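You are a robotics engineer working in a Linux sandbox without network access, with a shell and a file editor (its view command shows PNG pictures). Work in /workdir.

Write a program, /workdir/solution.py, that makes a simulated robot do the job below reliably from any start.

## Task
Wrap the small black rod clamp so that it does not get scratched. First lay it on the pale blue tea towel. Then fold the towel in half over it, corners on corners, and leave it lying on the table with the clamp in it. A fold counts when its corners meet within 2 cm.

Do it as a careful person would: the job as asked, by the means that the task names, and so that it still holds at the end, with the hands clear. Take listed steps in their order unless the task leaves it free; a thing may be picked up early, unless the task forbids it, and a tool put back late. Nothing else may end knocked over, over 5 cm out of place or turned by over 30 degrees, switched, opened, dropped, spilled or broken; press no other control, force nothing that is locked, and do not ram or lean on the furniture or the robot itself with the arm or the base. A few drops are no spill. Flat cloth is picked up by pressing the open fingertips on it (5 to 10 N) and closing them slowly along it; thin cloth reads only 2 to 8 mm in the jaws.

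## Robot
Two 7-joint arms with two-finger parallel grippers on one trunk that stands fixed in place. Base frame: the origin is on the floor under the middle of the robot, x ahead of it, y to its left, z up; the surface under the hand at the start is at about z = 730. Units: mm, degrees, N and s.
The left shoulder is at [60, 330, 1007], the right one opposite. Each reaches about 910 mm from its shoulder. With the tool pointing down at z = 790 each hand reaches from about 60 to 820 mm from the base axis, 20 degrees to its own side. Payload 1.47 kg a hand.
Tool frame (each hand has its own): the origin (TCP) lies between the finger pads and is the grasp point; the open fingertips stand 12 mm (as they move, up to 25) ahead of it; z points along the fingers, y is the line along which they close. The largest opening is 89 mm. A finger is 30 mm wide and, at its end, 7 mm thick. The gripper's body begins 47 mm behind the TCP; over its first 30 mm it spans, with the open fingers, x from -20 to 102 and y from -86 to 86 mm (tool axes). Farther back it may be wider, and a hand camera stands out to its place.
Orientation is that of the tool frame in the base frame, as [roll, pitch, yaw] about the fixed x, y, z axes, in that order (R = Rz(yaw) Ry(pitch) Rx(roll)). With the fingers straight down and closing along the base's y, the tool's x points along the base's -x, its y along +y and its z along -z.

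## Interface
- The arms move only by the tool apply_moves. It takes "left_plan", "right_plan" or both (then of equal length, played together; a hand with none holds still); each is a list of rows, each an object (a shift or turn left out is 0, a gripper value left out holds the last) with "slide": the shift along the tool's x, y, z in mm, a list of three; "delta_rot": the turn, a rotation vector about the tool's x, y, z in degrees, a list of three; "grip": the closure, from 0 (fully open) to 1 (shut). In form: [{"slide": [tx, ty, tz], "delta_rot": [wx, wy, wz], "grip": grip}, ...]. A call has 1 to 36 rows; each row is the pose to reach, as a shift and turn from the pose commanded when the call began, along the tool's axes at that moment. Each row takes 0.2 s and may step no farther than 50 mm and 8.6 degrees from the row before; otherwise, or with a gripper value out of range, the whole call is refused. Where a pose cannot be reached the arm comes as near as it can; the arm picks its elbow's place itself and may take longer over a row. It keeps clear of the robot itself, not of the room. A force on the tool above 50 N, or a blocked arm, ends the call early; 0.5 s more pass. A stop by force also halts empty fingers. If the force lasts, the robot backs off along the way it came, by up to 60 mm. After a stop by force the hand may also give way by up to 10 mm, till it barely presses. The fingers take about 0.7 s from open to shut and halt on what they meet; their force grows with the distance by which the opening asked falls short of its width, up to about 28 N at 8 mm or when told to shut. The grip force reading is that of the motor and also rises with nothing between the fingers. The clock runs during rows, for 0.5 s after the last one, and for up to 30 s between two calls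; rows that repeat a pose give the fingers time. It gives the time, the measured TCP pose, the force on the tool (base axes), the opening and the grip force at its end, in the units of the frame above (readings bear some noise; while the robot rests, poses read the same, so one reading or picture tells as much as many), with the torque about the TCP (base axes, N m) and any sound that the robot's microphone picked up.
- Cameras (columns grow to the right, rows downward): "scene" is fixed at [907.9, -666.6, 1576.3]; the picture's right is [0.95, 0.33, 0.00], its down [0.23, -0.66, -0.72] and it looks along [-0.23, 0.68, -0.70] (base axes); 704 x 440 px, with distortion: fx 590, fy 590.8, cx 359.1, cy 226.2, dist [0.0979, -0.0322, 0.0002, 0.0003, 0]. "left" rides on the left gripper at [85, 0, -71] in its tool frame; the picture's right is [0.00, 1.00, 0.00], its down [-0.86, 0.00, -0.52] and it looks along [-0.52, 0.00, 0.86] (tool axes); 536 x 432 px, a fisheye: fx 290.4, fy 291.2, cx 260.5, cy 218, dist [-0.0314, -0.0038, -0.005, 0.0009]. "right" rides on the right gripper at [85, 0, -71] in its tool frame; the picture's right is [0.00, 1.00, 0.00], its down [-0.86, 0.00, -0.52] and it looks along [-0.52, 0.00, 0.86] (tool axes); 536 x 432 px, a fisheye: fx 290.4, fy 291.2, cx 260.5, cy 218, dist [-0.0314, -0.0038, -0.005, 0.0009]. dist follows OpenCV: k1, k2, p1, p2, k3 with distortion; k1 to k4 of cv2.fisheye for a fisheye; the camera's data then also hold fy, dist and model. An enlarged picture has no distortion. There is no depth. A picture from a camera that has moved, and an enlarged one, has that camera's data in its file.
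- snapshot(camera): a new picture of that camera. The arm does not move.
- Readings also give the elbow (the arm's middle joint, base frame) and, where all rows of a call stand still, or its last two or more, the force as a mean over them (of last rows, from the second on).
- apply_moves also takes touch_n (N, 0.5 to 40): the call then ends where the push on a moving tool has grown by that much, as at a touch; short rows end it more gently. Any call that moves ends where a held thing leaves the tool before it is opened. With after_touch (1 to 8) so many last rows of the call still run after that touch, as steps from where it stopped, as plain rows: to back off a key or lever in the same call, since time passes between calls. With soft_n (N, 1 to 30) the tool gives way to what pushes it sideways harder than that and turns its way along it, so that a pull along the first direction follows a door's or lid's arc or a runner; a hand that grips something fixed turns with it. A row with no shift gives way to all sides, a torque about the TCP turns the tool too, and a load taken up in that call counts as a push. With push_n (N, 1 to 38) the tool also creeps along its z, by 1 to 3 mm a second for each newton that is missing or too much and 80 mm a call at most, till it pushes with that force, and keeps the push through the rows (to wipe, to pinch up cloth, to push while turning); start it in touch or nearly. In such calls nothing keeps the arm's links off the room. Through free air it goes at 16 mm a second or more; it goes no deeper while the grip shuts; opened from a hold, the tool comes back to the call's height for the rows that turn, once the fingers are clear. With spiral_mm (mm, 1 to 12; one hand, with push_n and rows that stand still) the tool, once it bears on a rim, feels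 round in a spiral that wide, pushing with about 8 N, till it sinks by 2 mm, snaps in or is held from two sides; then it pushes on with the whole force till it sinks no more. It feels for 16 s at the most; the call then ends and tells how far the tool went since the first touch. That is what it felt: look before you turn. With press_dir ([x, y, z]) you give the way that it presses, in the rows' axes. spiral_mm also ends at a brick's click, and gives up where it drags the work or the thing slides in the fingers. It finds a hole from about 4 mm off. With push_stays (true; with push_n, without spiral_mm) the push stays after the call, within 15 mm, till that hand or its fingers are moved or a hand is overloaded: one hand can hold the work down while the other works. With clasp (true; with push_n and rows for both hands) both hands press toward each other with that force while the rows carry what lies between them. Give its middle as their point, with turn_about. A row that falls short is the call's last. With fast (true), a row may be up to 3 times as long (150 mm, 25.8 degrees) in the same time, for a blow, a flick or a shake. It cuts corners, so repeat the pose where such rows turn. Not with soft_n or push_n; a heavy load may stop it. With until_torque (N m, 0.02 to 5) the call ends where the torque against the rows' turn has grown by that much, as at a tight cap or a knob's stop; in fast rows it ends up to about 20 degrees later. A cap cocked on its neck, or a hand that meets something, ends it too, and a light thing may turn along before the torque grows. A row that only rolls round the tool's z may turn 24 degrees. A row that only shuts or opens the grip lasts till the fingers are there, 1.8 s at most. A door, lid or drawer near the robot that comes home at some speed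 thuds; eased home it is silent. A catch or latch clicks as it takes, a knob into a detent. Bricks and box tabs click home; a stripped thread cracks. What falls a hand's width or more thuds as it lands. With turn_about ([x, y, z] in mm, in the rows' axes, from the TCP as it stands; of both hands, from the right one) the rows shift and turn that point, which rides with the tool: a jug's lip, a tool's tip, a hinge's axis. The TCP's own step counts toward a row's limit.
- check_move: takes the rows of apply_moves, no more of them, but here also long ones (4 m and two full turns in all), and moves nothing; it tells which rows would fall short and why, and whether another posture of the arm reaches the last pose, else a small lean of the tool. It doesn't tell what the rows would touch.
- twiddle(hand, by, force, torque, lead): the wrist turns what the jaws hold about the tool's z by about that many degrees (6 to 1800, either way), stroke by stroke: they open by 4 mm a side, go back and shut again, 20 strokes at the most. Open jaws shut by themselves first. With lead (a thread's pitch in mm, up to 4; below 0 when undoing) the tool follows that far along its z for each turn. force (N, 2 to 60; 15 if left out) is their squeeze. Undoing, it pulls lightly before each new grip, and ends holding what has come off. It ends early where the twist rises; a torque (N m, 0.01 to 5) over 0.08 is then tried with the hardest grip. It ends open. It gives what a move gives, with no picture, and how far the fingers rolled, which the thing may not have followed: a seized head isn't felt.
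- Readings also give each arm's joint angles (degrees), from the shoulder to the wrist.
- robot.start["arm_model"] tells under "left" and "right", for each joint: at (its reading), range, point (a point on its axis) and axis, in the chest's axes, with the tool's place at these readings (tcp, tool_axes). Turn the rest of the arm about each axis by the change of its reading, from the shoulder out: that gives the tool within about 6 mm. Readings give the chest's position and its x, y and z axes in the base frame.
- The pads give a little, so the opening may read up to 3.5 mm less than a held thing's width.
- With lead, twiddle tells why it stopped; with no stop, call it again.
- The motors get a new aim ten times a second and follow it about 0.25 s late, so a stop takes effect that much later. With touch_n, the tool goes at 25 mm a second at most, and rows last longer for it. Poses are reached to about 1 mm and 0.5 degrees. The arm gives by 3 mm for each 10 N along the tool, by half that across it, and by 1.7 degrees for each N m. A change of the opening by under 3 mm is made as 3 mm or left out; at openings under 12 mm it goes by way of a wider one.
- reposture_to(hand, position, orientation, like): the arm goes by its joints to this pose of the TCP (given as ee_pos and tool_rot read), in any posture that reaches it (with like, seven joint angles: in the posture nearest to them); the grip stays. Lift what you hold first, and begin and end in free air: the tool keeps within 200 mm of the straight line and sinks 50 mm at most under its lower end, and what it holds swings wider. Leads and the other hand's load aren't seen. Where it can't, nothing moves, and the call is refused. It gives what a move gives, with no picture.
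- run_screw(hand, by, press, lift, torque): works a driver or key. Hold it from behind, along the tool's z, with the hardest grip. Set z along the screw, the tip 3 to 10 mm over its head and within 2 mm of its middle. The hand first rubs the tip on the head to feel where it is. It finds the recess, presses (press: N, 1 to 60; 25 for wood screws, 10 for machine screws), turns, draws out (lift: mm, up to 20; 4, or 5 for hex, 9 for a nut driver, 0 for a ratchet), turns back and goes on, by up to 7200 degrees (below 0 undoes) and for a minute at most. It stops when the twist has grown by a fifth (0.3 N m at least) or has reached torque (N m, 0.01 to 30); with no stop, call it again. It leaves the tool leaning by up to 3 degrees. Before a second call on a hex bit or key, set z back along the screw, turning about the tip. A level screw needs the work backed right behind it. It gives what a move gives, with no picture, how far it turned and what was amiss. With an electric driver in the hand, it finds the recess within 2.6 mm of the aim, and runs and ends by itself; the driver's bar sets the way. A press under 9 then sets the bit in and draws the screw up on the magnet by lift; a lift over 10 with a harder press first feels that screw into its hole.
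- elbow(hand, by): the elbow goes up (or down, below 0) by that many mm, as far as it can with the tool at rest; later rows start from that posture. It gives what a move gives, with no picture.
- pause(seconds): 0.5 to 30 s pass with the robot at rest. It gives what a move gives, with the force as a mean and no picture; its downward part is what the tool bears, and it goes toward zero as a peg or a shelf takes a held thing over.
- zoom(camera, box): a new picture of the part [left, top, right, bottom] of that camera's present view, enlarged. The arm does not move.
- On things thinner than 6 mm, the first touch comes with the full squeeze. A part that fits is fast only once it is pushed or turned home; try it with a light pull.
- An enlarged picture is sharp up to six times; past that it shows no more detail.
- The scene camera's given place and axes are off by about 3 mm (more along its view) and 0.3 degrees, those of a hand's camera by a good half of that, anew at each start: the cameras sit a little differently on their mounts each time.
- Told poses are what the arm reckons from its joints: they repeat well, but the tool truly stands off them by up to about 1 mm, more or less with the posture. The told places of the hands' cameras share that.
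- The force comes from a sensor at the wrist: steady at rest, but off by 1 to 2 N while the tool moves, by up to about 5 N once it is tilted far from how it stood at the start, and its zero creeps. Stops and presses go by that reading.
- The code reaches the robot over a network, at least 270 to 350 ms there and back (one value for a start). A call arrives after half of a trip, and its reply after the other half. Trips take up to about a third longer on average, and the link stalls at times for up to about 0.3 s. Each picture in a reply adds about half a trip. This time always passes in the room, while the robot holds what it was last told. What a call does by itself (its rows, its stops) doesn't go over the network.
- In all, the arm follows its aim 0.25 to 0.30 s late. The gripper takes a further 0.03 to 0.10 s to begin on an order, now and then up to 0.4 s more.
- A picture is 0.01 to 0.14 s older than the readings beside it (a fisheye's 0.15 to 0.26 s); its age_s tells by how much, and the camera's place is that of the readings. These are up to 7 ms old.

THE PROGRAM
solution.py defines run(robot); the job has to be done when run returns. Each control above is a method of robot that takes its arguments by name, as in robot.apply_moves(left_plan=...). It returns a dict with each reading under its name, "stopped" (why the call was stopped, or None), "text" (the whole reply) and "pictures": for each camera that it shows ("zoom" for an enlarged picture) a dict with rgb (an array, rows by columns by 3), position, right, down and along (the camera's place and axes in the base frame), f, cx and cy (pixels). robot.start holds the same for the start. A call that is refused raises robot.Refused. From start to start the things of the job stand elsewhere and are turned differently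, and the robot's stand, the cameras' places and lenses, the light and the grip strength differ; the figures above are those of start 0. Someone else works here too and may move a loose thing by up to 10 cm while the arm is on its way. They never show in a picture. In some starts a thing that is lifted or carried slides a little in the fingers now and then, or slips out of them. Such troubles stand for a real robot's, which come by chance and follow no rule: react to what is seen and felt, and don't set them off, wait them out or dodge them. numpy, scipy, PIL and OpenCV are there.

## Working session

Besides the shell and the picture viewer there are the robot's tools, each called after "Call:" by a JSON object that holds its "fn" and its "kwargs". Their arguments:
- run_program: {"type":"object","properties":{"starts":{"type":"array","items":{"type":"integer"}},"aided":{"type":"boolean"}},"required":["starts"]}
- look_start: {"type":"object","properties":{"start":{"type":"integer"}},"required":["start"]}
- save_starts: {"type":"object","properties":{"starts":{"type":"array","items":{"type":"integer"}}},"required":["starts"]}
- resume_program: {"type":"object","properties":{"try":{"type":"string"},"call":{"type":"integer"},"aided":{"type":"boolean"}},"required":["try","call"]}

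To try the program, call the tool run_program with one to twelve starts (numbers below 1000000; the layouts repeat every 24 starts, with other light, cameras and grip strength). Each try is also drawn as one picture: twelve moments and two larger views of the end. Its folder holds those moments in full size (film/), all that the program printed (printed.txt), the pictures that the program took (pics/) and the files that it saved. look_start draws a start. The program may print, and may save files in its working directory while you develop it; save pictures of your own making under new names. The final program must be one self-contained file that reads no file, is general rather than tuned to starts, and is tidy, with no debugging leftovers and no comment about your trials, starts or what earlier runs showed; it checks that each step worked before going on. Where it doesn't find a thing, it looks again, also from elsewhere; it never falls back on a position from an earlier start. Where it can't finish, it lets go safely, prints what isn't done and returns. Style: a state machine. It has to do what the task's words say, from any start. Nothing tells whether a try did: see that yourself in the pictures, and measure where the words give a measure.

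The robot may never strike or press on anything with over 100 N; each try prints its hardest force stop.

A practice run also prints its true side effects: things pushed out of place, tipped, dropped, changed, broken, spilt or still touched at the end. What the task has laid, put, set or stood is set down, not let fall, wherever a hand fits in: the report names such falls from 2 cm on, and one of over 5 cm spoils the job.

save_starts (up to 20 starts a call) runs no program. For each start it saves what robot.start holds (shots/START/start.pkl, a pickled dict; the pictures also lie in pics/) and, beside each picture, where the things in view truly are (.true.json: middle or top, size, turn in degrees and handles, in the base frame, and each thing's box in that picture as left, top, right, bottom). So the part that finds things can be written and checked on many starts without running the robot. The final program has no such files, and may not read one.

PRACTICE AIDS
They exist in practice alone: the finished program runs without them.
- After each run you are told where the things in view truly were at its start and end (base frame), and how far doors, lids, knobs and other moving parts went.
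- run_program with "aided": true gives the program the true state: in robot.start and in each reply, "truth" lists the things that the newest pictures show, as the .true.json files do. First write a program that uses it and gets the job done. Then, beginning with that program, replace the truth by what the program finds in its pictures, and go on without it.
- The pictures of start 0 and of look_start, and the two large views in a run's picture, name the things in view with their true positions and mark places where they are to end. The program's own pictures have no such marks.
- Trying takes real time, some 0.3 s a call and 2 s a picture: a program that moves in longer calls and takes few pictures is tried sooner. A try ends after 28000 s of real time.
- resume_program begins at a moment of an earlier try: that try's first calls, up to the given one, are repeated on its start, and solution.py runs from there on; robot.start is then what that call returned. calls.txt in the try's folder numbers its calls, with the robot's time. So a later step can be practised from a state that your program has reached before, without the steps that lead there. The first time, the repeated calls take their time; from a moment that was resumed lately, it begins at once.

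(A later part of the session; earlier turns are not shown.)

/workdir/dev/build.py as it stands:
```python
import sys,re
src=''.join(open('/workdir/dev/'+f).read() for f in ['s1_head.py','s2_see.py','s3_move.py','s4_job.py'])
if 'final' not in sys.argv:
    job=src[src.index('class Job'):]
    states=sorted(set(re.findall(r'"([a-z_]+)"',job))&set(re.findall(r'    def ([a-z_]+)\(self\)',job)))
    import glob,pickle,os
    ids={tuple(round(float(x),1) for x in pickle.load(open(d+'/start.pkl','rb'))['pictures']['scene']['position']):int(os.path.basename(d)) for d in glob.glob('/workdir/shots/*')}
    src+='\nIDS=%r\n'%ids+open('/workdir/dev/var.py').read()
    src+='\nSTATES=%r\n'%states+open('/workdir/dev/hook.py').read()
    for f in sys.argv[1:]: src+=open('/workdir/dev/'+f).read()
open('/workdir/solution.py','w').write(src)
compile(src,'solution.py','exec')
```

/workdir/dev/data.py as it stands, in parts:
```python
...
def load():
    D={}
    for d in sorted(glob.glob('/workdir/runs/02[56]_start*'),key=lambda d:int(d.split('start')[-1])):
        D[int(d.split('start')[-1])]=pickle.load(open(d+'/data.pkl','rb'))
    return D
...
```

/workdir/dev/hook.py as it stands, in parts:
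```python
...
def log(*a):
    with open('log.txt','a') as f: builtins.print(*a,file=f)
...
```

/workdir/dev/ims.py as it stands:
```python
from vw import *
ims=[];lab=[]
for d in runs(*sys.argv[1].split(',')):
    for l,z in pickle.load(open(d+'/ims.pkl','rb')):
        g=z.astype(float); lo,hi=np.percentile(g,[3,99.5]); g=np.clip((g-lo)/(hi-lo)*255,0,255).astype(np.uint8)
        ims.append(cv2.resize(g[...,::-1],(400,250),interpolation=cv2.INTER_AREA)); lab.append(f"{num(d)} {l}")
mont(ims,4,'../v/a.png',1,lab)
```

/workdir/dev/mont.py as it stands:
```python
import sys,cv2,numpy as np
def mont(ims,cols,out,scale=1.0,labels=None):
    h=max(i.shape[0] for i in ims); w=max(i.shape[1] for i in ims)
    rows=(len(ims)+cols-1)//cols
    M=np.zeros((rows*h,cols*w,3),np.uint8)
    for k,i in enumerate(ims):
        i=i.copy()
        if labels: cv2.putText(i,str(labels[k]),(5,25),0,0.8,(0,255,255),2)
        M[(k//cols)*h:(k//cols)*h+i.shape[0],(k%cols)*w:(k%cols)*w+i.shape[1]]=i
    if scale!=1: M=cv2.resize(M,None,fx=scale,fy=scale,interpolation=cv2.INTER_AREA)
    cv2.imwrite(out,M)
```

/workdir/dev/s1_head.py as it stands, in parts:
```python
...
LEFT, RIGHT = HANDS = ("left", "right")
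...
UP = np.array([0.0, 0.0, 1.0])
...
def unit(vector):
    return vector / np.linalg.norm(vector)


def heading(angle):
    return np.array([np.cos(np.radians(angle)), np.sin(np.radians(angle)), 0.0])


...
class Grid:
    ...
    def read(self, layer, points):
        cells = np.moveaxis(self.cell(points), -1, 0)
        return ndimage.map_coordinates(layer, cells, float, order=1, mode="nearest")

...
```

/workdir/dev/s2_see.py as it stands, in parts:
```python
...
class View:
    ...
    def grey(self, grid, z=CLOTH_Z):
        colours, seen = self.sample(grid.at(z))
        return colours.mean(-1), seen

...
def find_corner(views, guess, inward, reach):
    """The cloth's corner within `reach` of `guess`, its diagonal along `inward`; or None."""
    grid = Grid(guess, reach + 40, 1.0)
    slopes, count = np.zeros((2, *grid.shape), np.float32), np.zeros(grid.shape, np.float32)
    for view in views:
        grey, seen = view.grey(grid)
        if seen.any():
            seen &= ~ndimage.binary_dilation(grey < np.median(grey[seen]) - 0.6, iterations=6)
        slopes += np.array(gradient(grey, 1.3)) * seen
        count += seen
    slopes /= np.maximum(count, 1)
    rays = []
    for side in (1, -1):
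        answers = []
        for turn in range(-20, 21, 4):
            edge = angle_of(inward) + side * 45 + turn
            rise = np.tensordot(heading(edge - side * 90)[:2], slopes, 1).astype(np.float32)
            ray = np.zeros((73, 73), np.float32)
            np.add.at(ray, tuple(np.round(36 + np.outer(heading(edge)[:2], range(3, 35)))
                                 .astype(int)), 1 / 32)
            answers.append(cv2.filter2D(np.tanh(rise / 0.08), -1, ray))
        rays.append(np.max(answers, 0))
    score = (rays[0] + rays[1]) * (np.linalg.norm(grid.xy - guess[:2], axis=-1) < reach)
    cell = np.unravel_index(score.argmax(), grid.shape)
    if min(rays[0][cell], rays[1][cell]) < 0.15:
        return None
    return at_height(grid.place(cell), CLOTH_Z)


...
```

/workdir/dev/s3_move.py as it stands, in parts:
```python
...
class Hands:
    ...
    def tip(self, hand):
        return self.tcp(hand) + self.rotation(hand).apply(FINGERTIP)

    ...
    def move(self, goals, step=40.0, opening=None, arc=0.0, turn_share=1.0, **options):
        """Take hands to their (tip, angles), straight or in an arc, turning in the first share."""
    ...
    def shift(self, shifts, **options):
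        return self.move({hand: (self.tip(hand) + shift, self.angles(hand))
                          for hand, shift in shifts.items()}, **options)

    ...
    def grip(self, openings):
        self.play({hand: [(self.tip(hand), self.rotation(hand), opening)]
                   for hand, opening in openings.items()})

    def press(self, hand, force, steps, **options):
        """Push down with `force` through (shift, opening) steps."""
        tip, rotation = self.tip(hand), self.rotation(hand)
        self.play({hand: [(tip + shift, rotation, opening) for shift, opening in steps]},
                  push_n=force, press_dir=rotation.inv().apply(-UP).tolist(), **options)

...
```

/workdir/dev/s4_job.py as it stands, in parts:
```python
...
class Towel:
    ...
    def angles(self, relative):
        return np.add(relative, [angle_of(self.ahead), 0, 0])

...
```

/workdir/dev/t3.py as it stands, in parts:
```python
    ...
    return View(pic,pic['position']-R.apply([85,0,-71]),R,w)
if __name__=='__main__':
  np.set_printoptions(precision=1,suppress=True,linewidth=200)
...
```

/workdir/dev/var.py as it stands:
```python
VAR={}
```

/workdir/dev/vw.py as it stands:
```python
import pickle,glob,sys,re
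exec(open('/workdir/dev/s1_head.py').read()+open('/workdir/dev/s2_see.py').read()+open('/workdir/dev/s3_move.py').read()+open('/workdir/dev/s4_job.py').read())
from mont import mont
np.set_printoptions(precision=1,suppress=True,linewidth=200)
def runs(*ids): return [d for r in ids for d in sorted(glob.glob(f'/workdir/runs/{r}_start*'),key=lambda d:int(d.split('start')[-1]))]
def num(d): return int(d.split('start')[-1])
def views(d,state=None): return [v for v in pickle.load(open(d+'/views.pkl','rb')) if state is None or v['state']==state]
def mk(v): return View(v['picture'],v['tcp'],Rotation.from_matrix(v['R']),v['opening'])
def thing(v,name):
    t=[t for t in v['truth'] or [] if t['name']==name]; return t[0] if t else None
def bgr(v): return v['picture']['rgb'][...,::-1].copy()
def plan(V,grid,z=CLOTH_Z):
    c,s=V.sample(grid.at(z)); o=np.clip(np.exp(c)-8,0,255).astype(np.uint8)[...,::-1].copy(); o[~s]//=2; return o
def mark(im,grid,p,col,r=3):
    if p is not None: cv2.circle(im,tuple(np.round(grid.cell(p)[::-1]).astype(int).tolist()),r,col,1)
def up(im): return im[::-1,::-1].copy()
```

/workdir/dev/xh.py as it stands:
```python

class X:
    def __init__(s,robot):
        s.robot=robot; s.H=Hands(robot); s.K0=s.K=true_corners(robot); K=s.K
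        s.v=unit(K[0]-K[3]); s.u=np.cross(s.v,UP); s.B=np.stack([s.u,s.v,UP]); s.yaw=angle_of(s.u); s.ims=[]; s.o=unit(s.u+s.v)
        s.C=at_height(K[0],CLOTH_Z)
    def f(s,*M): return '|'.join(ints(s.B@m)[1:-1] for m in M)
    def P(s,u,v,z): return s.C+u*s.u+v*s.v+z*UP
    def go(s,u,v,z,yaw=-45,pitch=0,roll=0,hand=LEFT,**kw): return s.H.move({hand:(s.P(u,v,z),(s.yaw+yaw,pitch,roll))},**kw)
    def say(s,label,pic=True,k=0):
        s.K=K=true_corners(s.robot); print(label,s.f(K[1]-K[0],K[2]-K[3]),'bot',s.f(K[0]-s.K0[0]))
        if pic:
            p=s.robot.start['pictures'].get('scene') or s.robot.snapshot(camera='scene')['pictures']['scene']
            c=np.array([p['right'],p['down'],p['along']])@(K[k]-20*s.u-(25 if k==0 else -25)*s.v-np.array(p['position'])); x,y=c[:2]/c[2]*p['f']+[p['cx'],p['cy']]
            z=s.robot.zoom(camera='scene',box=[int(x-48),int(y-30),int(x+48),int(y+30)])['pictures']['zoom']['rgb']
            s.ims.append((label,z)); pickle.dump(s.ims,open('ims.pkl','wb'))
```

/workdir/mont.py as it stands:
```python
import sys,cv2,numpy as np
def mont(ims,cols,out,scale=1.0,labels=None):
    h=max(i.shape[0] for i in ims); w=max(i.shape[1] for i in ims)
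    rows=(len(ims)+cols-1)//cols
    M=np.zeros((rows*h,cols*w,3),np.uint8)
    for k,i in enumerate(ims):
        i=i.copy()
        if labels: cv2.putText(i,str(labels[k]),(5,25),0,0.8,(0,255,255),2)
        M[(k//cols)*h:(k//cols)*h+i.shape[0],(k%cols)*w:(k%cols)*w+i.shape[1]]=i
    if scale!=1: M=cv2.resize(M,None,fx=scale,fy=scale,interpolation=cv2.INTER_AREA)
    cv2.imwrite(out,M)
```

```bash
cd /workdir/dev; sed -i 's/(400,250)/(560,350)/; s/mont(ims,4/mont(ims,3/' ims.py; python3 ims.py 033; grep -A1 play ../runs/033_start15/log.txt | grep left | cut -c1-110
```

```text
       left [550.3 112.5 821. ] [-38,0,0] err 0.8 F [-0.2, -0.1, 0.0] w 0.0 19.9 [-9,25,36,110,-19,50,-1] st 4
       left [617.7 -30.8 771.4] [7,0,0] err 0.7 F [0.2, 0.0, 0.3] w 0.0 19.5 [19,52,21,72,-20,60,50] st 590
       left [617.2 -31.2 734.9] [7,0,0] err 0.4 F [-0.6, -0.2, 0.1] w 0.0 19.8 [18,55,22,73,-22,56,51] st 587
       left [603.7  73.4 735. ] [7,0,0] err 0.6 F [-0.4, 0.0, -0.3] w 0.0 20.0 [7,43,22,94,-21,47,46] st 526
       left [604.5  73.4 771.8] [7,0,0] err 0.8 F [-0.3, -0.1, 0.1] w 0.0 20.0 [6,39,24,94,-19,50,44] st 526
       left [550.4 112.3 820.1] [-38,-1,0] err 1.1 F [-0.4, -0.1, -0.2] w 0.0 20.1 [-10,26,37,110,-20,51,0] st
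       left [617.8 -31.  772.2] [7,0,0] err 1.4 F [-0.1, -0.4, 0.2] w 0.0 20.1 [18,52,22,72,-20,60,51] st 589
       left [617.9 -30.6 733.8] [7,0,0] err 0.8 F [-0.2, -0.3, 0.5] w 0.0 20.2 [19,55,21,72,-21,56,50] st 589
       left [608.   46.6 733.2] [7,0,0] err 0.5 F [0.0, -1.2, 2.6] w 0.0 20.2 [9,46,23,89,-22,49,47] st 541
       left [608.3  46.1 733. ] [7,0,0] err 0.6 F [-1.4, -0.1, 5.9] w 0.0 19.5 [9,46,23,89,-22,49,47] st 542
       left [607.4  47.6 769. ] [7,0,0] err 2.2 F [-0.4, -0.4, 0.2] w 0.0 19.9 [8,42,24,90,-21,52,47] st 539
       left [550.2 112.4 820.5] [-38,0,0] err 1.0 F [-0.5, -0.4, -0.2] w 0.0 20.1 [-10,25,37,110,-19,50,-1] st
```

View /workdir/v/a.png

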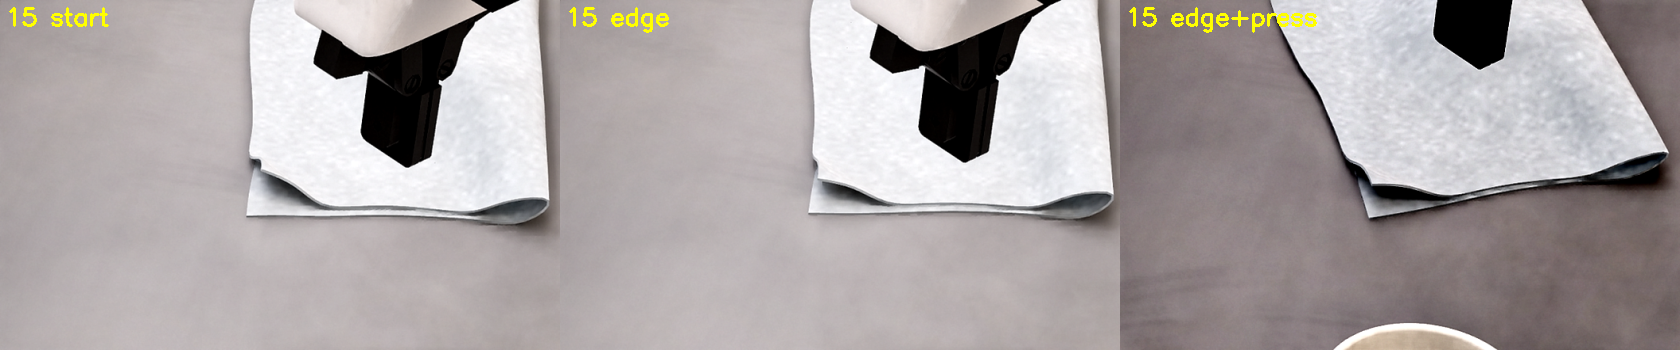

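```bash
cd /workdir/dev; cat >> xh.py <<'E'
    def tent(s,inset,opening=36,closed=17,side=0,yaw=-45,brush=True,force=5,rear=True):
        H=s.H; o=heading(s.yaw+yaw+90); t=np.cross(UP,o); ang=(s.yaw+yaw,0,0); C=s.C+side*t
        H.grip({LEFT:opening})
        for back,height,step in (((60,60,40),(60,14,25),(16,13,6),(0,3,4)) if brush else ((0,60,40),(0,3,10))):
            H.move({LEFT:(C-o*(back+inset)+UP*height,ang)},step=step)
        H.press(LEFT,force,[(0,None)]*5)
        if closed: H.press(LEFT,force,[(-o*c/2*(1 if rear else -1),opening-c) for c in np.linspace(3.5,closed,5)])
        H.shift({LEFT:UP*60},step=10)
    def away(s): s.go(-60,-30,130)
E
cat > x2.py <<'E'
def run(robot):
    x=X(robot); H=x.H
    H.move({RIGHT:(H.tip(RIGHT)+[-80,-80,60],H.angles(RIGHT))})
    x.tent(44); x.away(); x.say('tent44')
    x.tent(29); x.away(); x.say('tent29')
    x.tent(44); x.away(); x.say('tent44')
E
python3 build.py xh.py x2.py
```

```text
(no output)
```

Call:
{"fn": "resume_program", "kwargs": {"try": "032_start15", "call": 83, "aided": true}}

```text
start 15: the program ran to its end; ended at 209 s after 38 calls; force stops 0; side effects: none; picture: runs/034_start15/film.png
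truly, at the start (base frame, mm): rod clamp middle [690.0, 260.0, 742.0], turned -171.0 degrees; tea towel middle [599.0, -101.0, 731.0], its own corners [[728.0, 79.0, 731.0], [430.0, 29.0, 731.0], [475.0, -272.0, 731.0], [773.0, -221.0, 731.0]], 100% lying open; tea table top top [715.0, 250.0, 730.0], turned -90.0 degrees; kettle switch middle [724.0, 632.0, 768.0], turned to 0.0 degrees (shut 0.0, open 14.0); mug middle [550.0, 506.0, 777.0], turned 180.0 degrees; kettle lid middle [821.0, 684.0, 945.0], turned to -0.0 degrees (shut 0.0, open 82.0); kettle middle [820.0, 656.0, 844.0], turned -90.0 degrees; kettle base middle [820.0, 688.0, 741.0], turned -90.0 degrees; mug middle [700.0, 405.0, 777.0], turned -100.0 degrees; mug middle [520.0, 335.0, 777.0], turned -140.0 degrees
truly, at the end (base frame, mm): rod clamp middle [550.0, -99.0, 743.0], turned 97.0 degrees; tea towel middle [570.0, -105.0, 736.0], its own corners [[611.0, 48.0, 731.0], [614.0, 43.0, 732.0], [659.0, -235.0, 731.0], [655.0, -239.0, 731.0]], 51% lying open; tea table top top [715.0, 250.0, 730.0], turned -90.0 degrees; mug middle [520.0, 335.0, 777.0], turned -140.0 degrees; mug middle [700.0, 405.0, 777.0], turned -100.0 degrees
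truly, parts that move: kettle switch turns from 0 (shut) to 14 (open) degrees: 0 at the start, 0 to 0 on the way, 0 at the end; kettle lid turns from 0 (shut) to 82 (open) degrees: -0 at the start, -0 to -0 on the way, -0 at the end
tent44 1,-6,1|4,3,0 bot -8,-10,0
tent29 2,-6,2|4,3,0 bot -6,-9,0
tent44 2,-5,1|4,3,0 bot -8,-11,0
```

Call:
{"fn": "resume_program", "kwargs": {"try": "032_start10", "call": 106, "aided": true}}

```text
start 10: the program ran to its end; ended at 263 s after 38 calls; force stops 0; side effects: none; picture: runs/035_start10/film.png
truly, at the start (base frame, mm): rod clamp middle [576.0, 151.0, 742.0], turned -166.0 degrees; tea towel middle [649.0, -101.0, 731.0], its own corners [[778.0, 79.0, 731.0], [480.0, 29.0, 731.0], [525.0, -272.0, 731.0], [823.0, -221.0, 731.0]], 100% lying open; tea table top top [765.0, 250.0, 730.0], turned -90.0 degrees; mug middle [453.0, 280.0, 777.0], turned -140.0 degrees; mug middle [633.0, 350.0, 777.0], turned -100.0 degrees; mug middle [483.0, 450.0, 777.0], turned 180.0 degrees
truly, at the end (base frame, mm): rod clamp middle [557.0, -105.0, 743.0], turned 98.0 degrees; tea towel middle [572.0, -109.0, 736.0], its own corners [[618.0, 44.0, 731.0], [619.0, 39.0, 733.0], [649.0, -245.0, 742.0], [660.0, -245.0, 731.0]], 49% lying open; tea table top top [765.0, 250.0, 730.0], turned -90.0 degrees; mug middle [453.0, 280.0, 777.0], turned -140.0 degrees; mug middle [633.0, 350.0, 777.0], turned -100.0 degrees
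truly, parts that move: kettle lid turns from 0 (shut) to 82 (open) degrees: -0 at the start, -0 to -0 on the way, -0 at the end; kettle switch turns from 0 (shut) to 14 (open) degrees: 0 at the start, 0 to 0 on the way, 0 at the end
tent44 1,-5,1|-11,1,11 bot -6,-7,0
tent29 1,-7,5|-11,1,11 bot -6,-7,0
tent44 0,-5,2|-11,1,11 bot -6,-8,0
```

```bash
cd /workdir/dev; python3 ims.py 034,035
```

```text
(no output)
```

View /workdir/v/a.png

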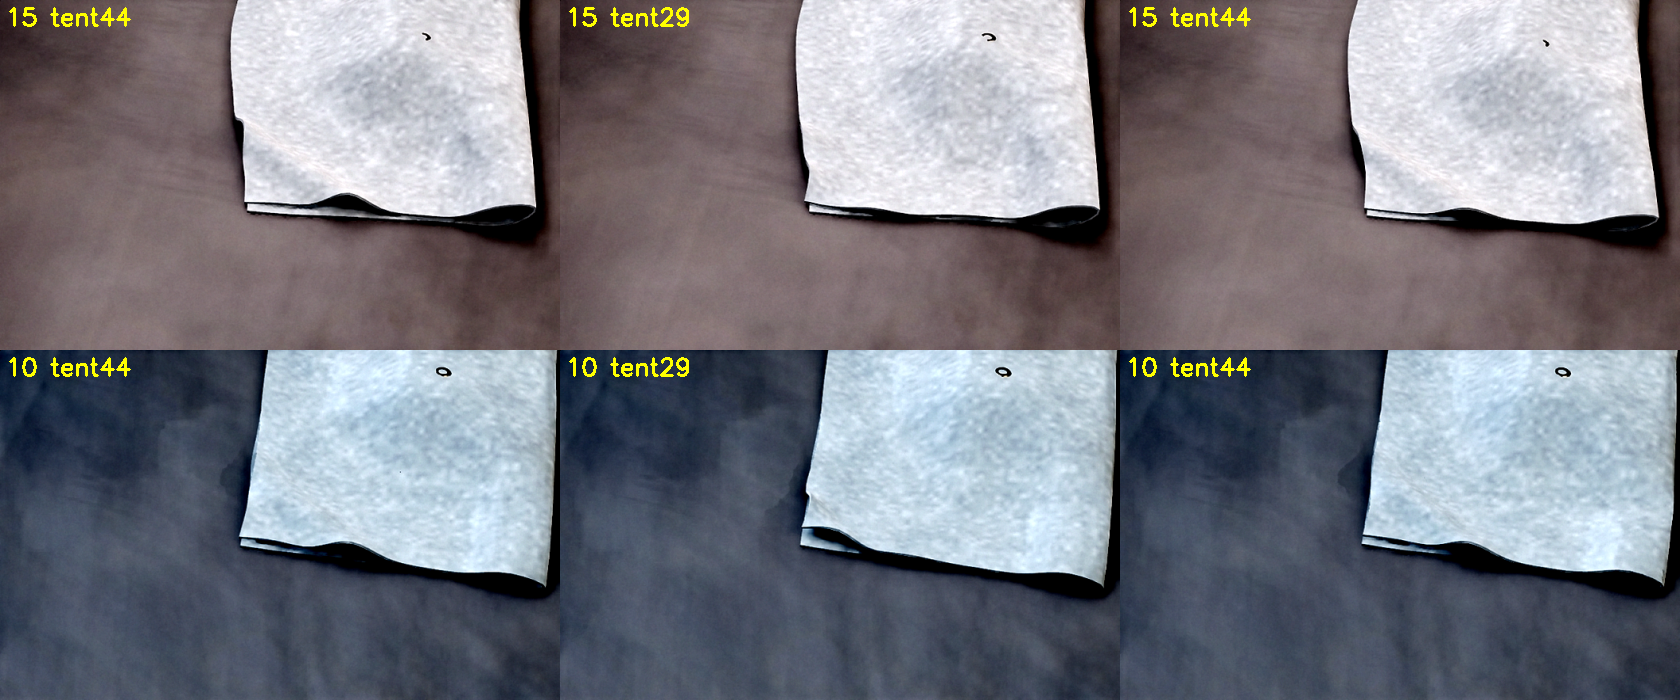

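```bash
cd /workdir/dev; cat > x2.py <<'E'
def run(robot):
    x=X(robot); H=x.H
    x.say('start',False)
    x.tent(44); x.say('tent44',False)
E
python3 build.py xh.py x2.py; cat > t5.py <<'E'
from vw import *
ims=[];lab=[]
for d in runs('032','031'):
    if (d.split('/')[-1][:3],num(d)) not in (('032',10),('032',2),('032',13),('032',12),('032',14),('032',17),('031',7),('031',3)): continue
    v=views(d,'inspect')[1]
    ims.append(bgr(v)[60:330,100:420]); lab.append(f"{num(d)} {v['hand']}")
mont(ims,4,'../v/a.png',1.3,lab)
E
python3 t5.py
```

```text
(no output)
```

Call:
{"fn": "resume_program", "kwargs": {"try": "032_start12", "call": 83, "aided": true}}

```text
start 12: the program ran to its end; ended at 178 s after 11 calls; force stops 0; side effects: none; picture: runs/036_start12/film.png
truly, at the start (base frame, mm): rod clamp middle [564.0, 238.0, 742.0], turned -7.0 degrees; tea towel middle [599.0, -51.0, 731.0], its own corners [[728.0, 129.0, 731.0], [430.0, 79.0, 731.0], [475.0, -222.0, 731.0], [773.0, -171.0, 731.0]], 100% lying open; tea table top top [715.0, 300.0, 730.0], turned -90.0 degrees; mug middle [431.0, 330.0, 777.0], turned -140.0 degrees; mug middle [461.0, 500.0, 777.0], turned 180.0 degrees; mug middle [612.0, 400.0, 777.0], turned -100.0 degrees
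truly, at the end (base frame, mm): rod clamp middle [558.0, -50.0, 743.0], turned -83.0 degrees; tea towel middle [577.0, -55.0, 736.0], its own corners [[624.0, 97.0, 731.0], [623.0, 96.0, 733.0], [667.0, -184.0, 731.0], [660.0, -193.0, 731.0]], 51% lying open; tea table top top [715.0, 300.0, 730.0], turned -90.0 degrees; mug middle [431.0, 330.0, 777.0], turned -140.0 degrees; mug middle [612.0, 400.0, 777.0], turned -100.0 degrees
truly, parts that move: kettle switch turns from 0 (shut) to 14 (open) degrees: 0 at the start, 0 to 0 on the way, 0 at the end; kettle lid turns from 0 (shut) to 82 (open) degrees: -0 at the start, -0 to -0 on the way, -0 at the end; water cooler cold paddle turns from 0 (shut) to 22 (open) degrees: -0 at the start, -0 to -0 on the way, -0 at the end
start -1,-1,2|8,9,0 bot 0,0,0
tent44 -1,-1,2|8,8,0 bot -2,-3,0
```

Call:
{"fn": "resume_program", "kwargs": {"try": "032_start13", "call": 88, "aided": true}}

```text
start 13: the program ran to its end; ended at 188 s after 11 calls; force stops 0; side effects: none; picture: runs/037_start13/film.png
truly, at the start (base frame, mm): rod clamp middle [401.0, 284.0, 742.0], turned -1.0 degrees; tea towel middle [599.0, -51.0, 731.0], its own corners [[728.0, 129.0, 731.0], [430.0, 79.0, 731.0], [475.0, -222.0, 731.0], [773.0, -171.0, 731.0]], 100% lying open; tea table top top [715.0, 300.0, 730.0], turned -90.0 degrees; mug middle [520.0, 299.0, 777.0], turned -140.0 degrees; mug middle [550.0, 469.0, 777.0], turned 180.0 degrees; mug middle [700.0, 369.0, 777.0], turned -100.0 degrees
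truly, at the end (base frame, mm): rod clamp middle [548.0, -51.0, 743.0], turned -82.0 degrees; tea towel middle [568.0, -56.0, 735.0], its own corners [[605.0, 101.0, 731.0], [610.0, 90.0, 743.0], [655.0, -191.0, 731.0], [659.0, -181.0, 731.0]], 50% lying open; tea table top top [715.0, 300.0, 730.0], turned -90.0 degrees; mug middle [520.0, 299.0, 777.0], turned -140.0 degrees; mug middle [700.0, 369.0, 777.0], turned -100.0 degrees; mug middle [550.0, 469.0, 777.0], turned 180.0 degrees
truly, parts that move: kettle switch turns from 0 (shut) to 14 (open) degrees: 0 at the start, 0 to 0 on the way, 0 at the end; kettle lid turns from 0 (shut) to 82 (open) degrees: -0 at the start, -0 to -0 on the way, -0 at the end; water cooler cold paddle turns from 0 (shut) to 22 (open) degrees: -0 at the start, -0 to -0 on the way, -0 at the end
start 2,-14,9|-5,-9,0 bot 0,0,0
tent44 3,-12,12|-6,-9,0 bot -3,0,0
```

View /workdir/v/a.png

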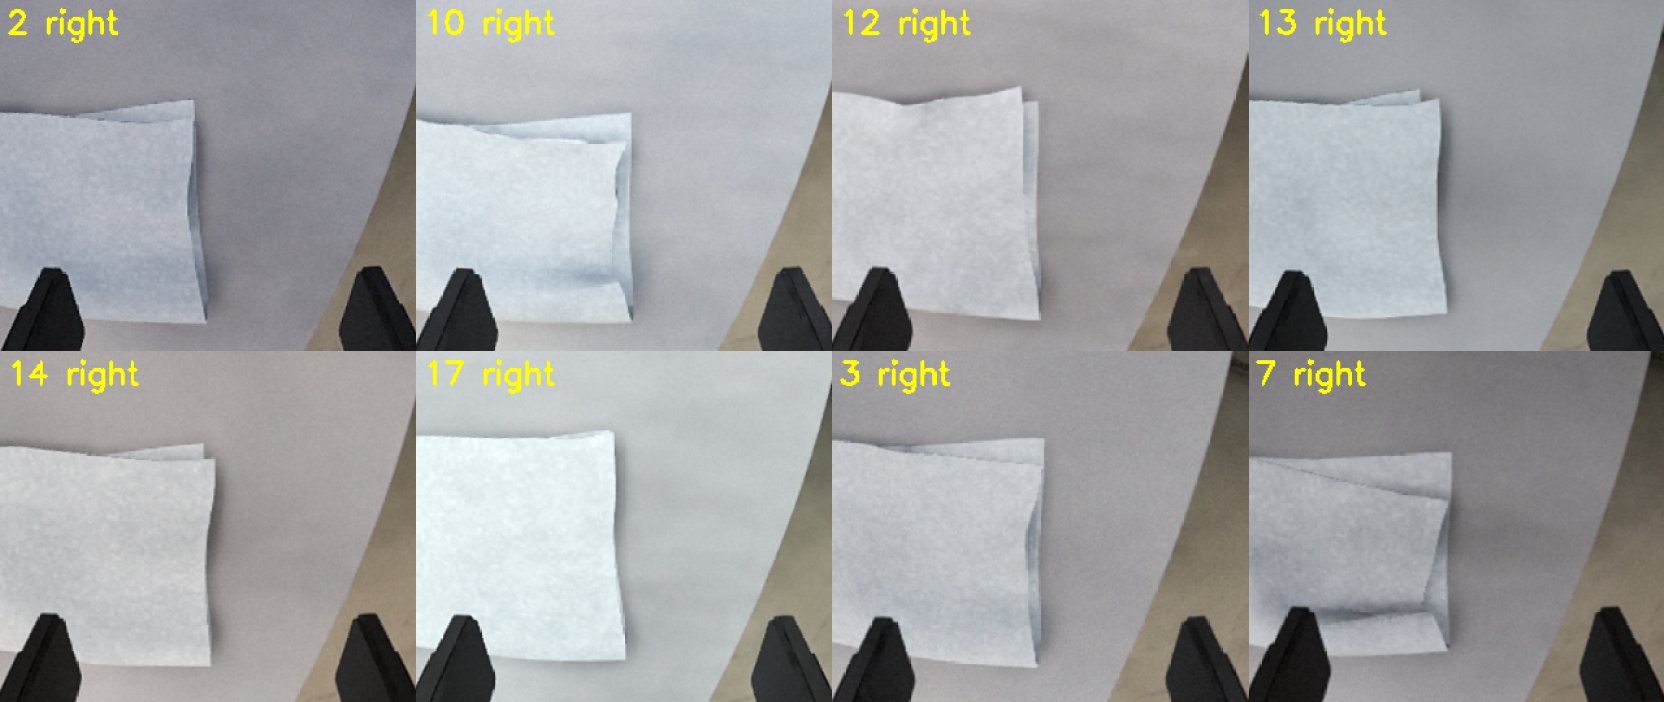

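```bash
cd /workdir/dev; cat > x2.py <<'E'
def run(robot):
    x=X(robot); H=x.H
    H.move({RIGHT:(H.tip(RIGHT)+[-80,-80,60],H.angles(RIGHT))})
    x.away(); x.say('start')
    x.tent(36,yaw=0,side=12); x.away(); x.say('v36')
    x.tent(48,yaw=0,side=12); x.away(); x.say('v48')
E
python3 build.py xh.py x2.py
```

```text
(no output)
```

Call:
{"fn": "resume_program", "kwargs": {"try": "032_start13", "call": 88, "aided": true}}

```text
start 13: the program ran to its end; ended at 217 s after 30 calls; force stops 0; side effects: none; picture: runs/038_start13/film.png
truly, at the start (base frame, mm): rod clamp middle [401.0, 284.0, 742.0], turned -1.0 degrees; tea towel middle [599.0, -51.0, 731.0], its own corners [[728.0, 129.0, 731.0], [430.0, 79.0, 731.0], [475.0, -222.0, 731.0], [773.0, -171.0, 731.0]], 100% lying open; tea table top top [715.0, 300.0, 730.0], turned -90.0 degrees; mug middle [520.0, 299.0, 777.0], turned -140.0 degrees; mug middle [550.0, 469.0, 777.0], turned 180.0 degrees; mug middle [700.0, 369.0, 777.0], turned -100.0 degrees
truly, at the end (base frame, mm): rod clamp middle [549.0, -51.0, 743.0], turned -81.0 degrees; tea towel middle [571.0, -57.0, 736.0], its own corners [[618.0, 104.0, 731.0], [620.0, 87.0, 736.0], [657.0, -192.0, 731.0], [660.0, -182.0, 731.0]], 50% lying open; tea table top top [715.0, 300.0, 730.0], turned -90.0 degrees; mug middle [520.0, 299.0, 777.0], turned -140.0 degrees; mug middle [700.0, 369.0, 777.0], turned -100.0 degrees; mug middle [550.0, 469.0, 777.0], turned 180.0 degrees
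start 2,-14,9|-5,-9,0 bot 0,0,0
v36 4,-13,6|-5,-9,0 bot 6,3,0
v48 -1,-17,5|-5,-9,0 bot 10,0,0
```

```bash
cd /workdir/dev; python3 ims.py 038
```

```text
(no output)
```

View /workdir/v/a.png

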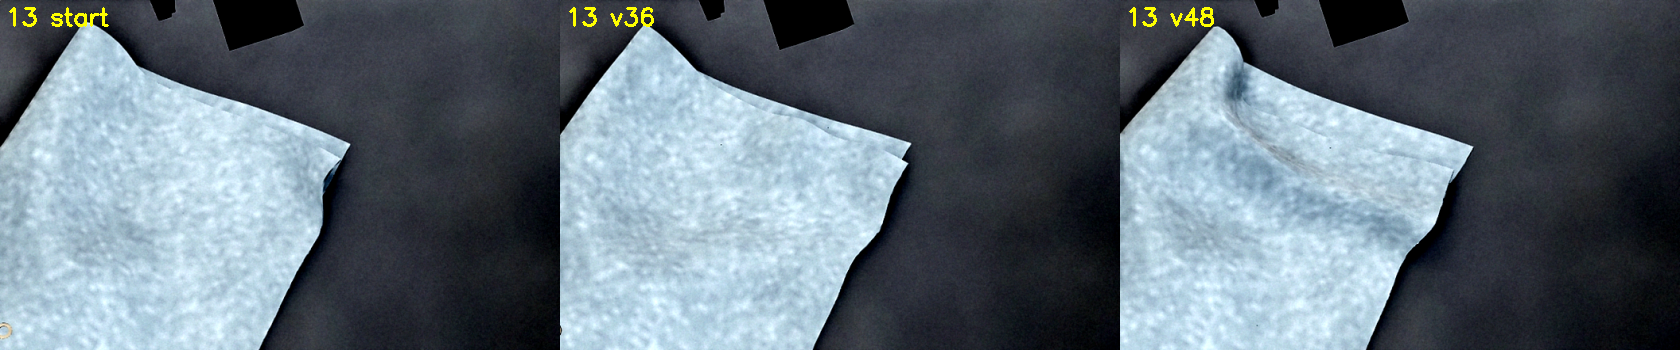

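```bash
cd /workdir/dev; cat > t6.py <<'E'
from vw import *
import ast
def ints(a): return str(np.round(a).astype(int).tolist()).replace(' ','')[1:-1]
def trues(d):
    T={}
    for l in open(d+'/log.txt'):
        if l.startswith('TRUE'):
            n=l.split()[1]; T[n]=np.array(ast.literal_eval(l[l.index('[['):l.index(']]')+2]))
    return T
u=heading(9.6); v=heading(99.6); B=np.stack([u,v,UP])
if __name__=='__main__':
  ims=[];lab=[]
  for d in runs(*sys.argv[1].split(',')):
    T=trues(d); vs=views(d,'align')[-2:]; out=[]
    for w,k,s in zip(vs,(0,3),(1,-1)):
        V=mk(w); c=find_corner([V],T['fold'][k]+[3,3,0],-unit(u+s*v),25)
        out.append('None' if c is None else ints((B@(c-T['fold'][k]))[:2]))
    print(num(d),'det',out,'drag',ints((B@(T['align'][0]-T['fold'][0]))[:2]),'|',ints((B@(T['align'][3]-T['fold'][3]))[:2]),'rel',ints((B@(T['release'][0]-T['align'][0]))[:2]),'|',ints((B@(T['release'][3]-T['align'][3]))[:2]),'sm',ints((B@(T['smooth'][0]-T['release'][0]))[:2]),'|',ints((B@(T['smooth'][3]-T['release'][3]))[:2]),'width',round(np.linalg.norm(T['fold'][0]-T['fold'][3])),round(np.linalg.norm(T['smooth'][0]-T['smooth'][3])),round(np.linalg.norm(T['smooth'][1]-T['smooth'][2])),'end',ints(B@(T['smooth'][1]-T['smooth'][0])),'|',ints(B@(T['smooth'][2]-T['smooth'][3])))
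    if num(d) in (13,10,17,14): 
        for w in vs: ims.append(bgr(w)[20:370,60:476]); lab.append(f"{num(d)} {w['hand']}")
  if ims: mont(ims,4,'../v/a.png',1,lab)
E
python3 t6.py 032
```

```text
1 det ['0,1', 'None'] drag 0,0 | 6,3 rel 0,0 | 0,-1 sm -6,-6 | 0,0 width 303 294 290 end -1,-5,2 | -4,0,2
2 det ['-1,0', 'None'] drag 0,0 | 7,2 rel 0,0 | 2,4 sm -6,-6 | 0,0 width 303 291 288 end -2,-4,2 | -8,-1,2
4 det ['1,1', 'None'] drag 0,0 | 9,6 rel 0,0 | 0,0 sm -6,-6 | 0,0 width 303 290 283 end 1,-2,1 | 3,6,0
5 det ['0,-1', 'None'] drag 0,0 | 8,6 rel 0,0 | 1,1 sm -7,-6 | 0,-1 width 304 291 294 end 0,-1,2 | 9,-3,0
10 det ['-2,-2', '1,3'] drag 0,0 | -1,0 rel -1,0 | 0,0 sm -2,-2 | 1,0 width 302 300 283 end -9,-16,21 | -11,2,11
12 det ['0,-1', 'None'] drag 0,0 | 5,4 rel 0,0 | 0,0 sm -6,-5 | 0,-1 width 304 295 285 end -1,-1,2 | 9,9,0
13 det ['0,1', 'None'] drag 0,0 | 10,10 rel 0,0 | 0,-1 sm -8,-8 | 0,0 width 304 288 284 end 2,-13,9 | -5,-9,0
14 det ['-2,0', 'None'] drag 0,1 | 8,4 rel -1,-1 | 1,0 sm -6,-5 | -1,-1 width 303 295 285 end 1,-15,5 | -8,-5,0
15 det ['-1,0', '-1,1'] drag 0,0 | 4,5 rel 0,0 | 0,-2 sm -2,1 | 0,0 width 304 301 283 end -6,-15,17 | 5,3,0
16 det ['-1,1', '1,1'] drag 1,0 | 6,4 rel -1,-1 | 0,0 sm -5,-5 | -1,-1 width 304 294 286 end -3,-1,2 | 7,7,0
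17 det ['-2,-2', 'None'] drag -2,0 | 10,4 rel 0,1 | -1,2 sm -7,-6 | 2,-2 width 305 295 292 end 2,-5,1 | -1,-2,1
19 det ['-1,2', '1,0'] drag -1,0 | 7,3 rel 0,0 | -1,-2 sm -5,-5 | 0,0 width 304 298 285 end -4,-11,2 | -1,2,2
```

View /workdir/v/a.png

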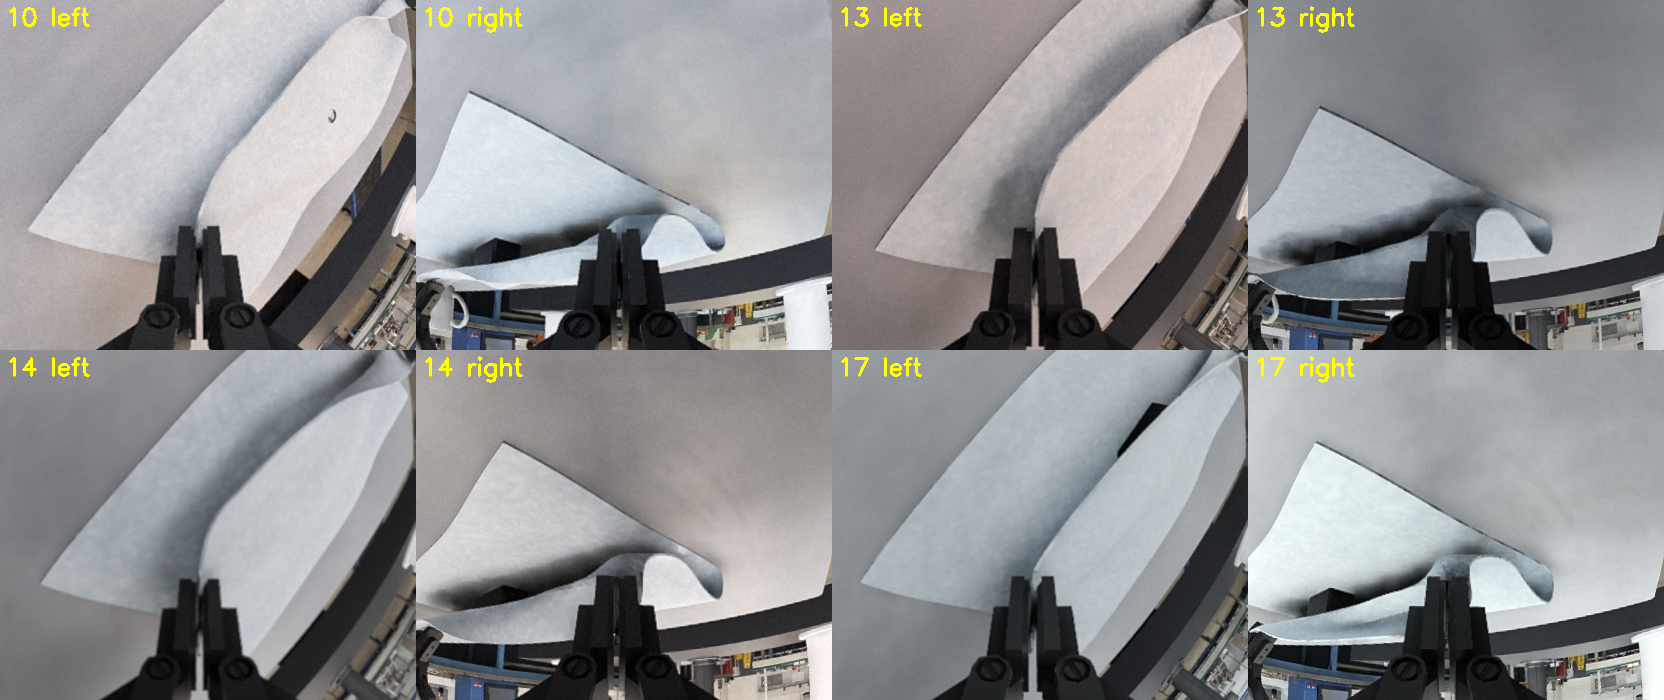

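```bash
cd /workdir/dev; python3 - <<'E'
s=open('s2_see.py').read()
s=s.replace("""            seen &= ~ndimage.binary_dilation(grey < np.median(grey[seen]) - 0.6, iterations=6)
""","""            dark = ndimage.binary_opening(grey < np.median(grey[seen]) - 0.6, iterations=3)
            seen &= ~ndimage.binary_dilation(dark, iterations=6)
""")
open('s2_see.py','w').write(s)
E
python3 t6.py 032 | cut -c1-30 | tr '\n' ' '; python3 t6.py 030,031
cat > t5.py <<'E'
from t6 import *
ims=[];lab=[]
for d in runs('030','031','032'):
    T=trues(d); w=views(d,'align')[-1]
    ims.append(bgr(w)[190:310,220:400]); lab.append(f"{num(d)} "+ints(B@(T['release'][2]-T['release'][3])))
mont(ims,6,'../v/a.png',1.5,lab)
E
python3 t5.py
```

```text
1 det ['0,1', '0,2'] drag 0,0  2 det ['-1,0', '-1,1'] drag 0, 4 det ['1,1', '-1,1'] drag 0,0 5 det ['0,-1', '0,1'] drag 0,0 10 det ['-2,-2', '1,2'] drag 0 12 det ['0,-1', '-1,3'] drag 0 13 det ['0,1', '2,1'] drag 0,0 14 det ['-2,0', '0,-1'] drag 0 15 det ['-1,0', '-1,0'] drag 0 16 det ['-1,1', '1,2'] drag 1, 17 det ['-2,-2', '0,3'] drag - 19 det ['-1,2', '1,0'] drag -1 Traceback (most recent call last):
  File "/workdir/dev/t6.py", line 18, in <module>
    print(num(d),'det',out,'drag',ints((B@(T['align'][0]-T['fold'][0]))[:2]),'|',ints((B@(T['align'][3]-T['fold'][3]))[:2]),'rel',ints((B@(T['release'][0]-T['align'][0]))[:2]),'|',ints((B@(T['release'][3]-T['align'][3]))[:2]),'sm',ints((B@(T['smooth'][0]-T['release'][0]))[:2]),'|',ints((B@(T['smooth'][3]-T['release'][3]))[:2]),'width',round(np.linalg.norm(T['fold'][0]-T['fold'][3])),round(np.linalg.norm(T['smooth'][0]-T['smooth'][3])),round(np.linalg.norm(T['smooth'][1]-T['smooth'][2])),'end',ints(B@(T['smooth'][1]-T['smooth'][0])),'|',ints(B@(T['smooth'][2]-T['smooth'][3])))
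                                           ~^^^^^^^^^
KeyError: 'align'
Traceback (most recent call last):
  File "/workdir/dev/t5.py", line 4, in <module>
    T=trues(d); w=views(d,'align')[-1]
                  ~~~~~~~~~~~~~~~~^^^^
IndexError: list index out of range
```

View /workdir/v/a.png

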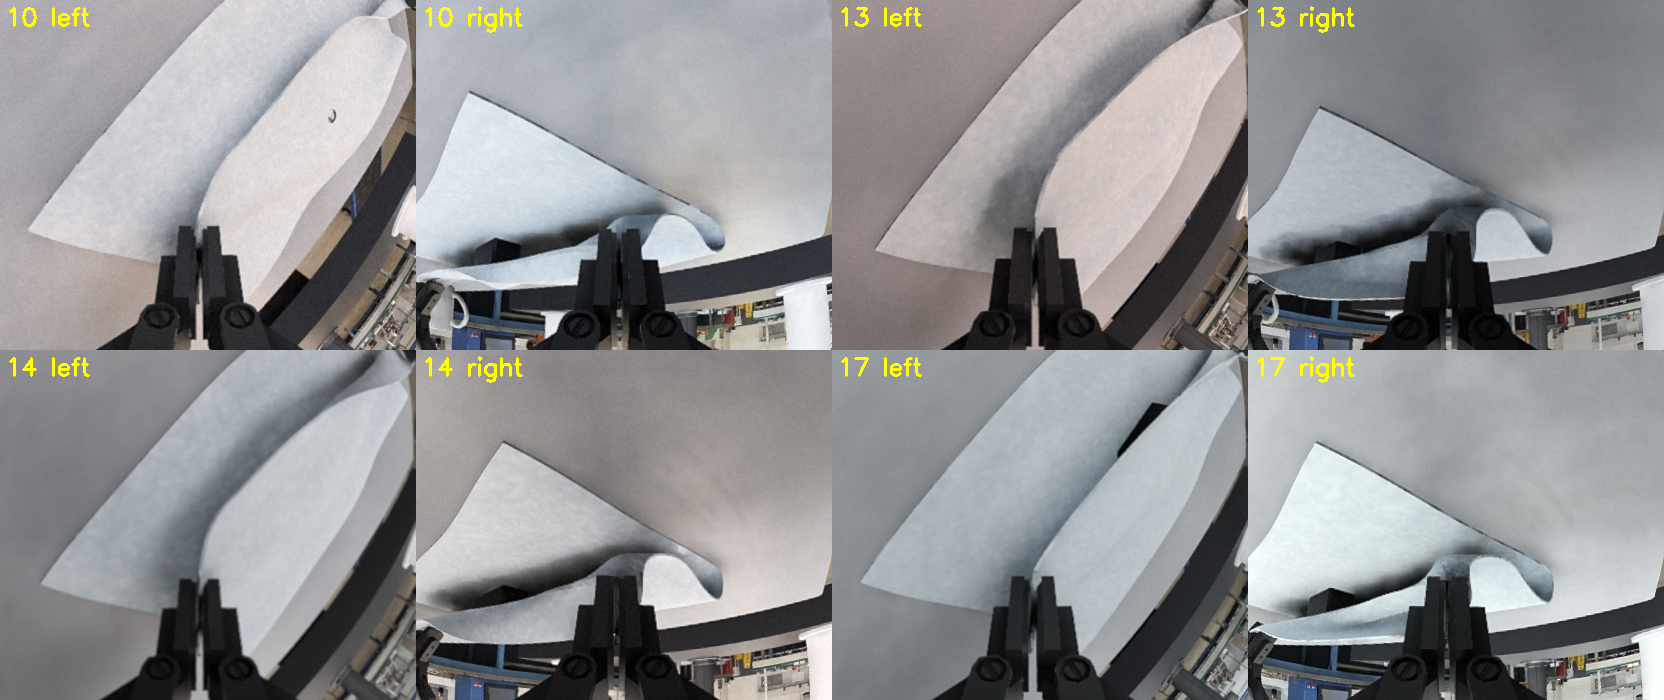

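```bash
cd /workdir/dev; python3 t6.py 031; sed -i "s/runs('030','031','032')/runs('031','032')/" t5.py; python3 t5.py
```

```text
0 det ['0,-2', '0,2'] drag 0,0 | 11,8 rel 0,0 | -1,-1 sm -5,-7 | 0,0 width 304 289 288 end 0,-2,2 | -1,-2,1
3 det ['-1,0', '0,-1'] drag 0,0 | 14,2 rel 0,0 | 0,1 sm -6,-4 | 0,0 width 303 294 289 end -4,-4,2 | -14,1,2
7 det ['1,2', '-4,2'] drag 0,0 | 0,0 rel 0,0 | 0,0 sm -5,-5 | 1,2 width 302 294 296 end -1,0,2 | -25,1,6
8 det ['-3,-1', '0,-1'] drag 0,0 | 11,9 rel 0,0 | -1,-2 sm -6,-7 | 1,0 width 304 289 284 end -2,-8,2 | -3,-2,1
9 det ['-1,-2', '-2,0'] drag 0,0 | 10,4 rel -1,-1 | -1,1 sm -6,-6 | 0,0 width 304 290 289 end -2,-2,2 | -4,0,2
20 det ['-1,0', '-1,-1'] drag 0,0 | 4,3 rel 0,-1 | 0,-1 sm -5,-5 | 2,-1 width 303 295 284 end -1,-14,7 | 3,-2,1
```

View /workdir/v/a.png

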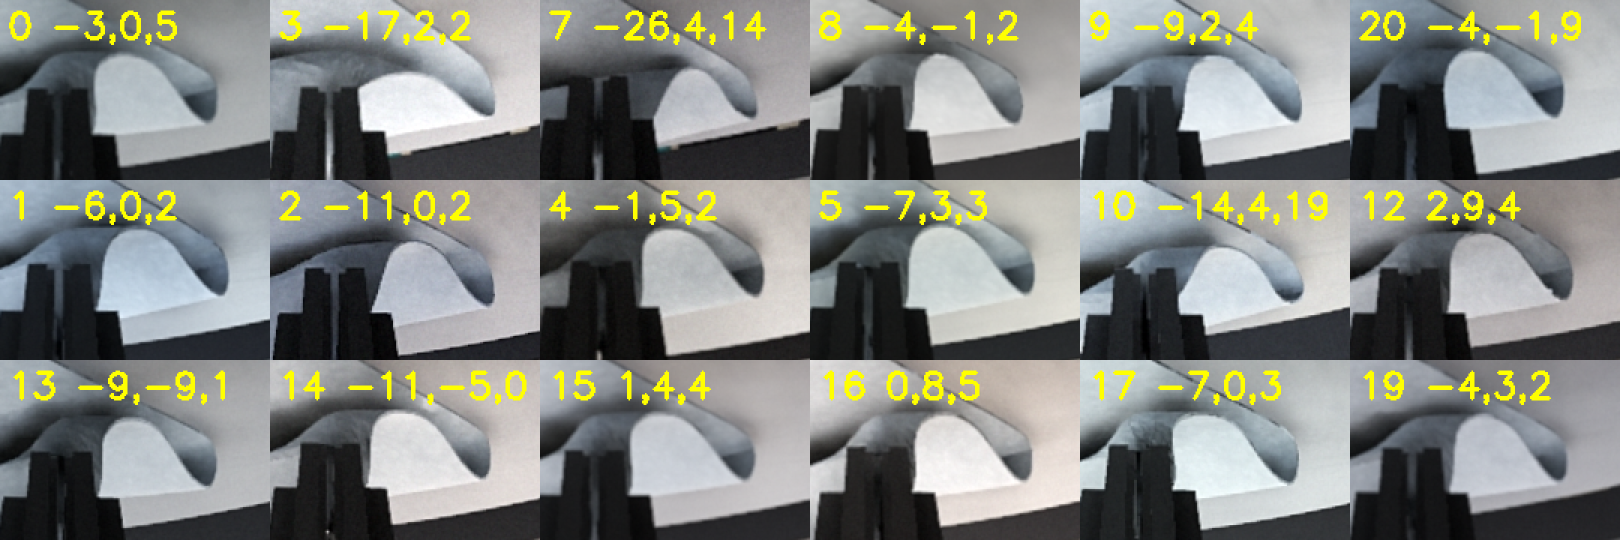

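```bash
cd /workdir/dev; python3 - <<'E'
import pickle
for k in (7,10,0,2,3,12,13,14): print(k,[round(x) for x in pickle.load(open(f'/workdir/shots/{k}/start.pkl','rb'))['pictures']['scene']['position']])
E
for d in 031_start7 032_start10 032_start2 032_start14; do t=$(grep -B4 "TRUE fold" ../runs/$d/log.txt | grep play | tail -1 | awk '{print $5}'); echo $d $t $(grep " $t s" ../runs/$d/calls.txt); done
```

```text
7 [1038, -340, 1819]
10 [431, 1171, 1636]
0 [908, -667, 1576]
2 [906, -366, 1854]
3 [1074, -368, 1782]
12 [968, -405, 1815]
13 [976, -441, 1789]
14 [1095, 984, 1784]
031_start7 137.0 65 137.0 s apply_moves
032_start10 176.5 88 176.5 s apply_moves
032_start2 132.5 65 132.5 s apply_moves
032_start14 130.8 65 130.8 s apply_moves
```

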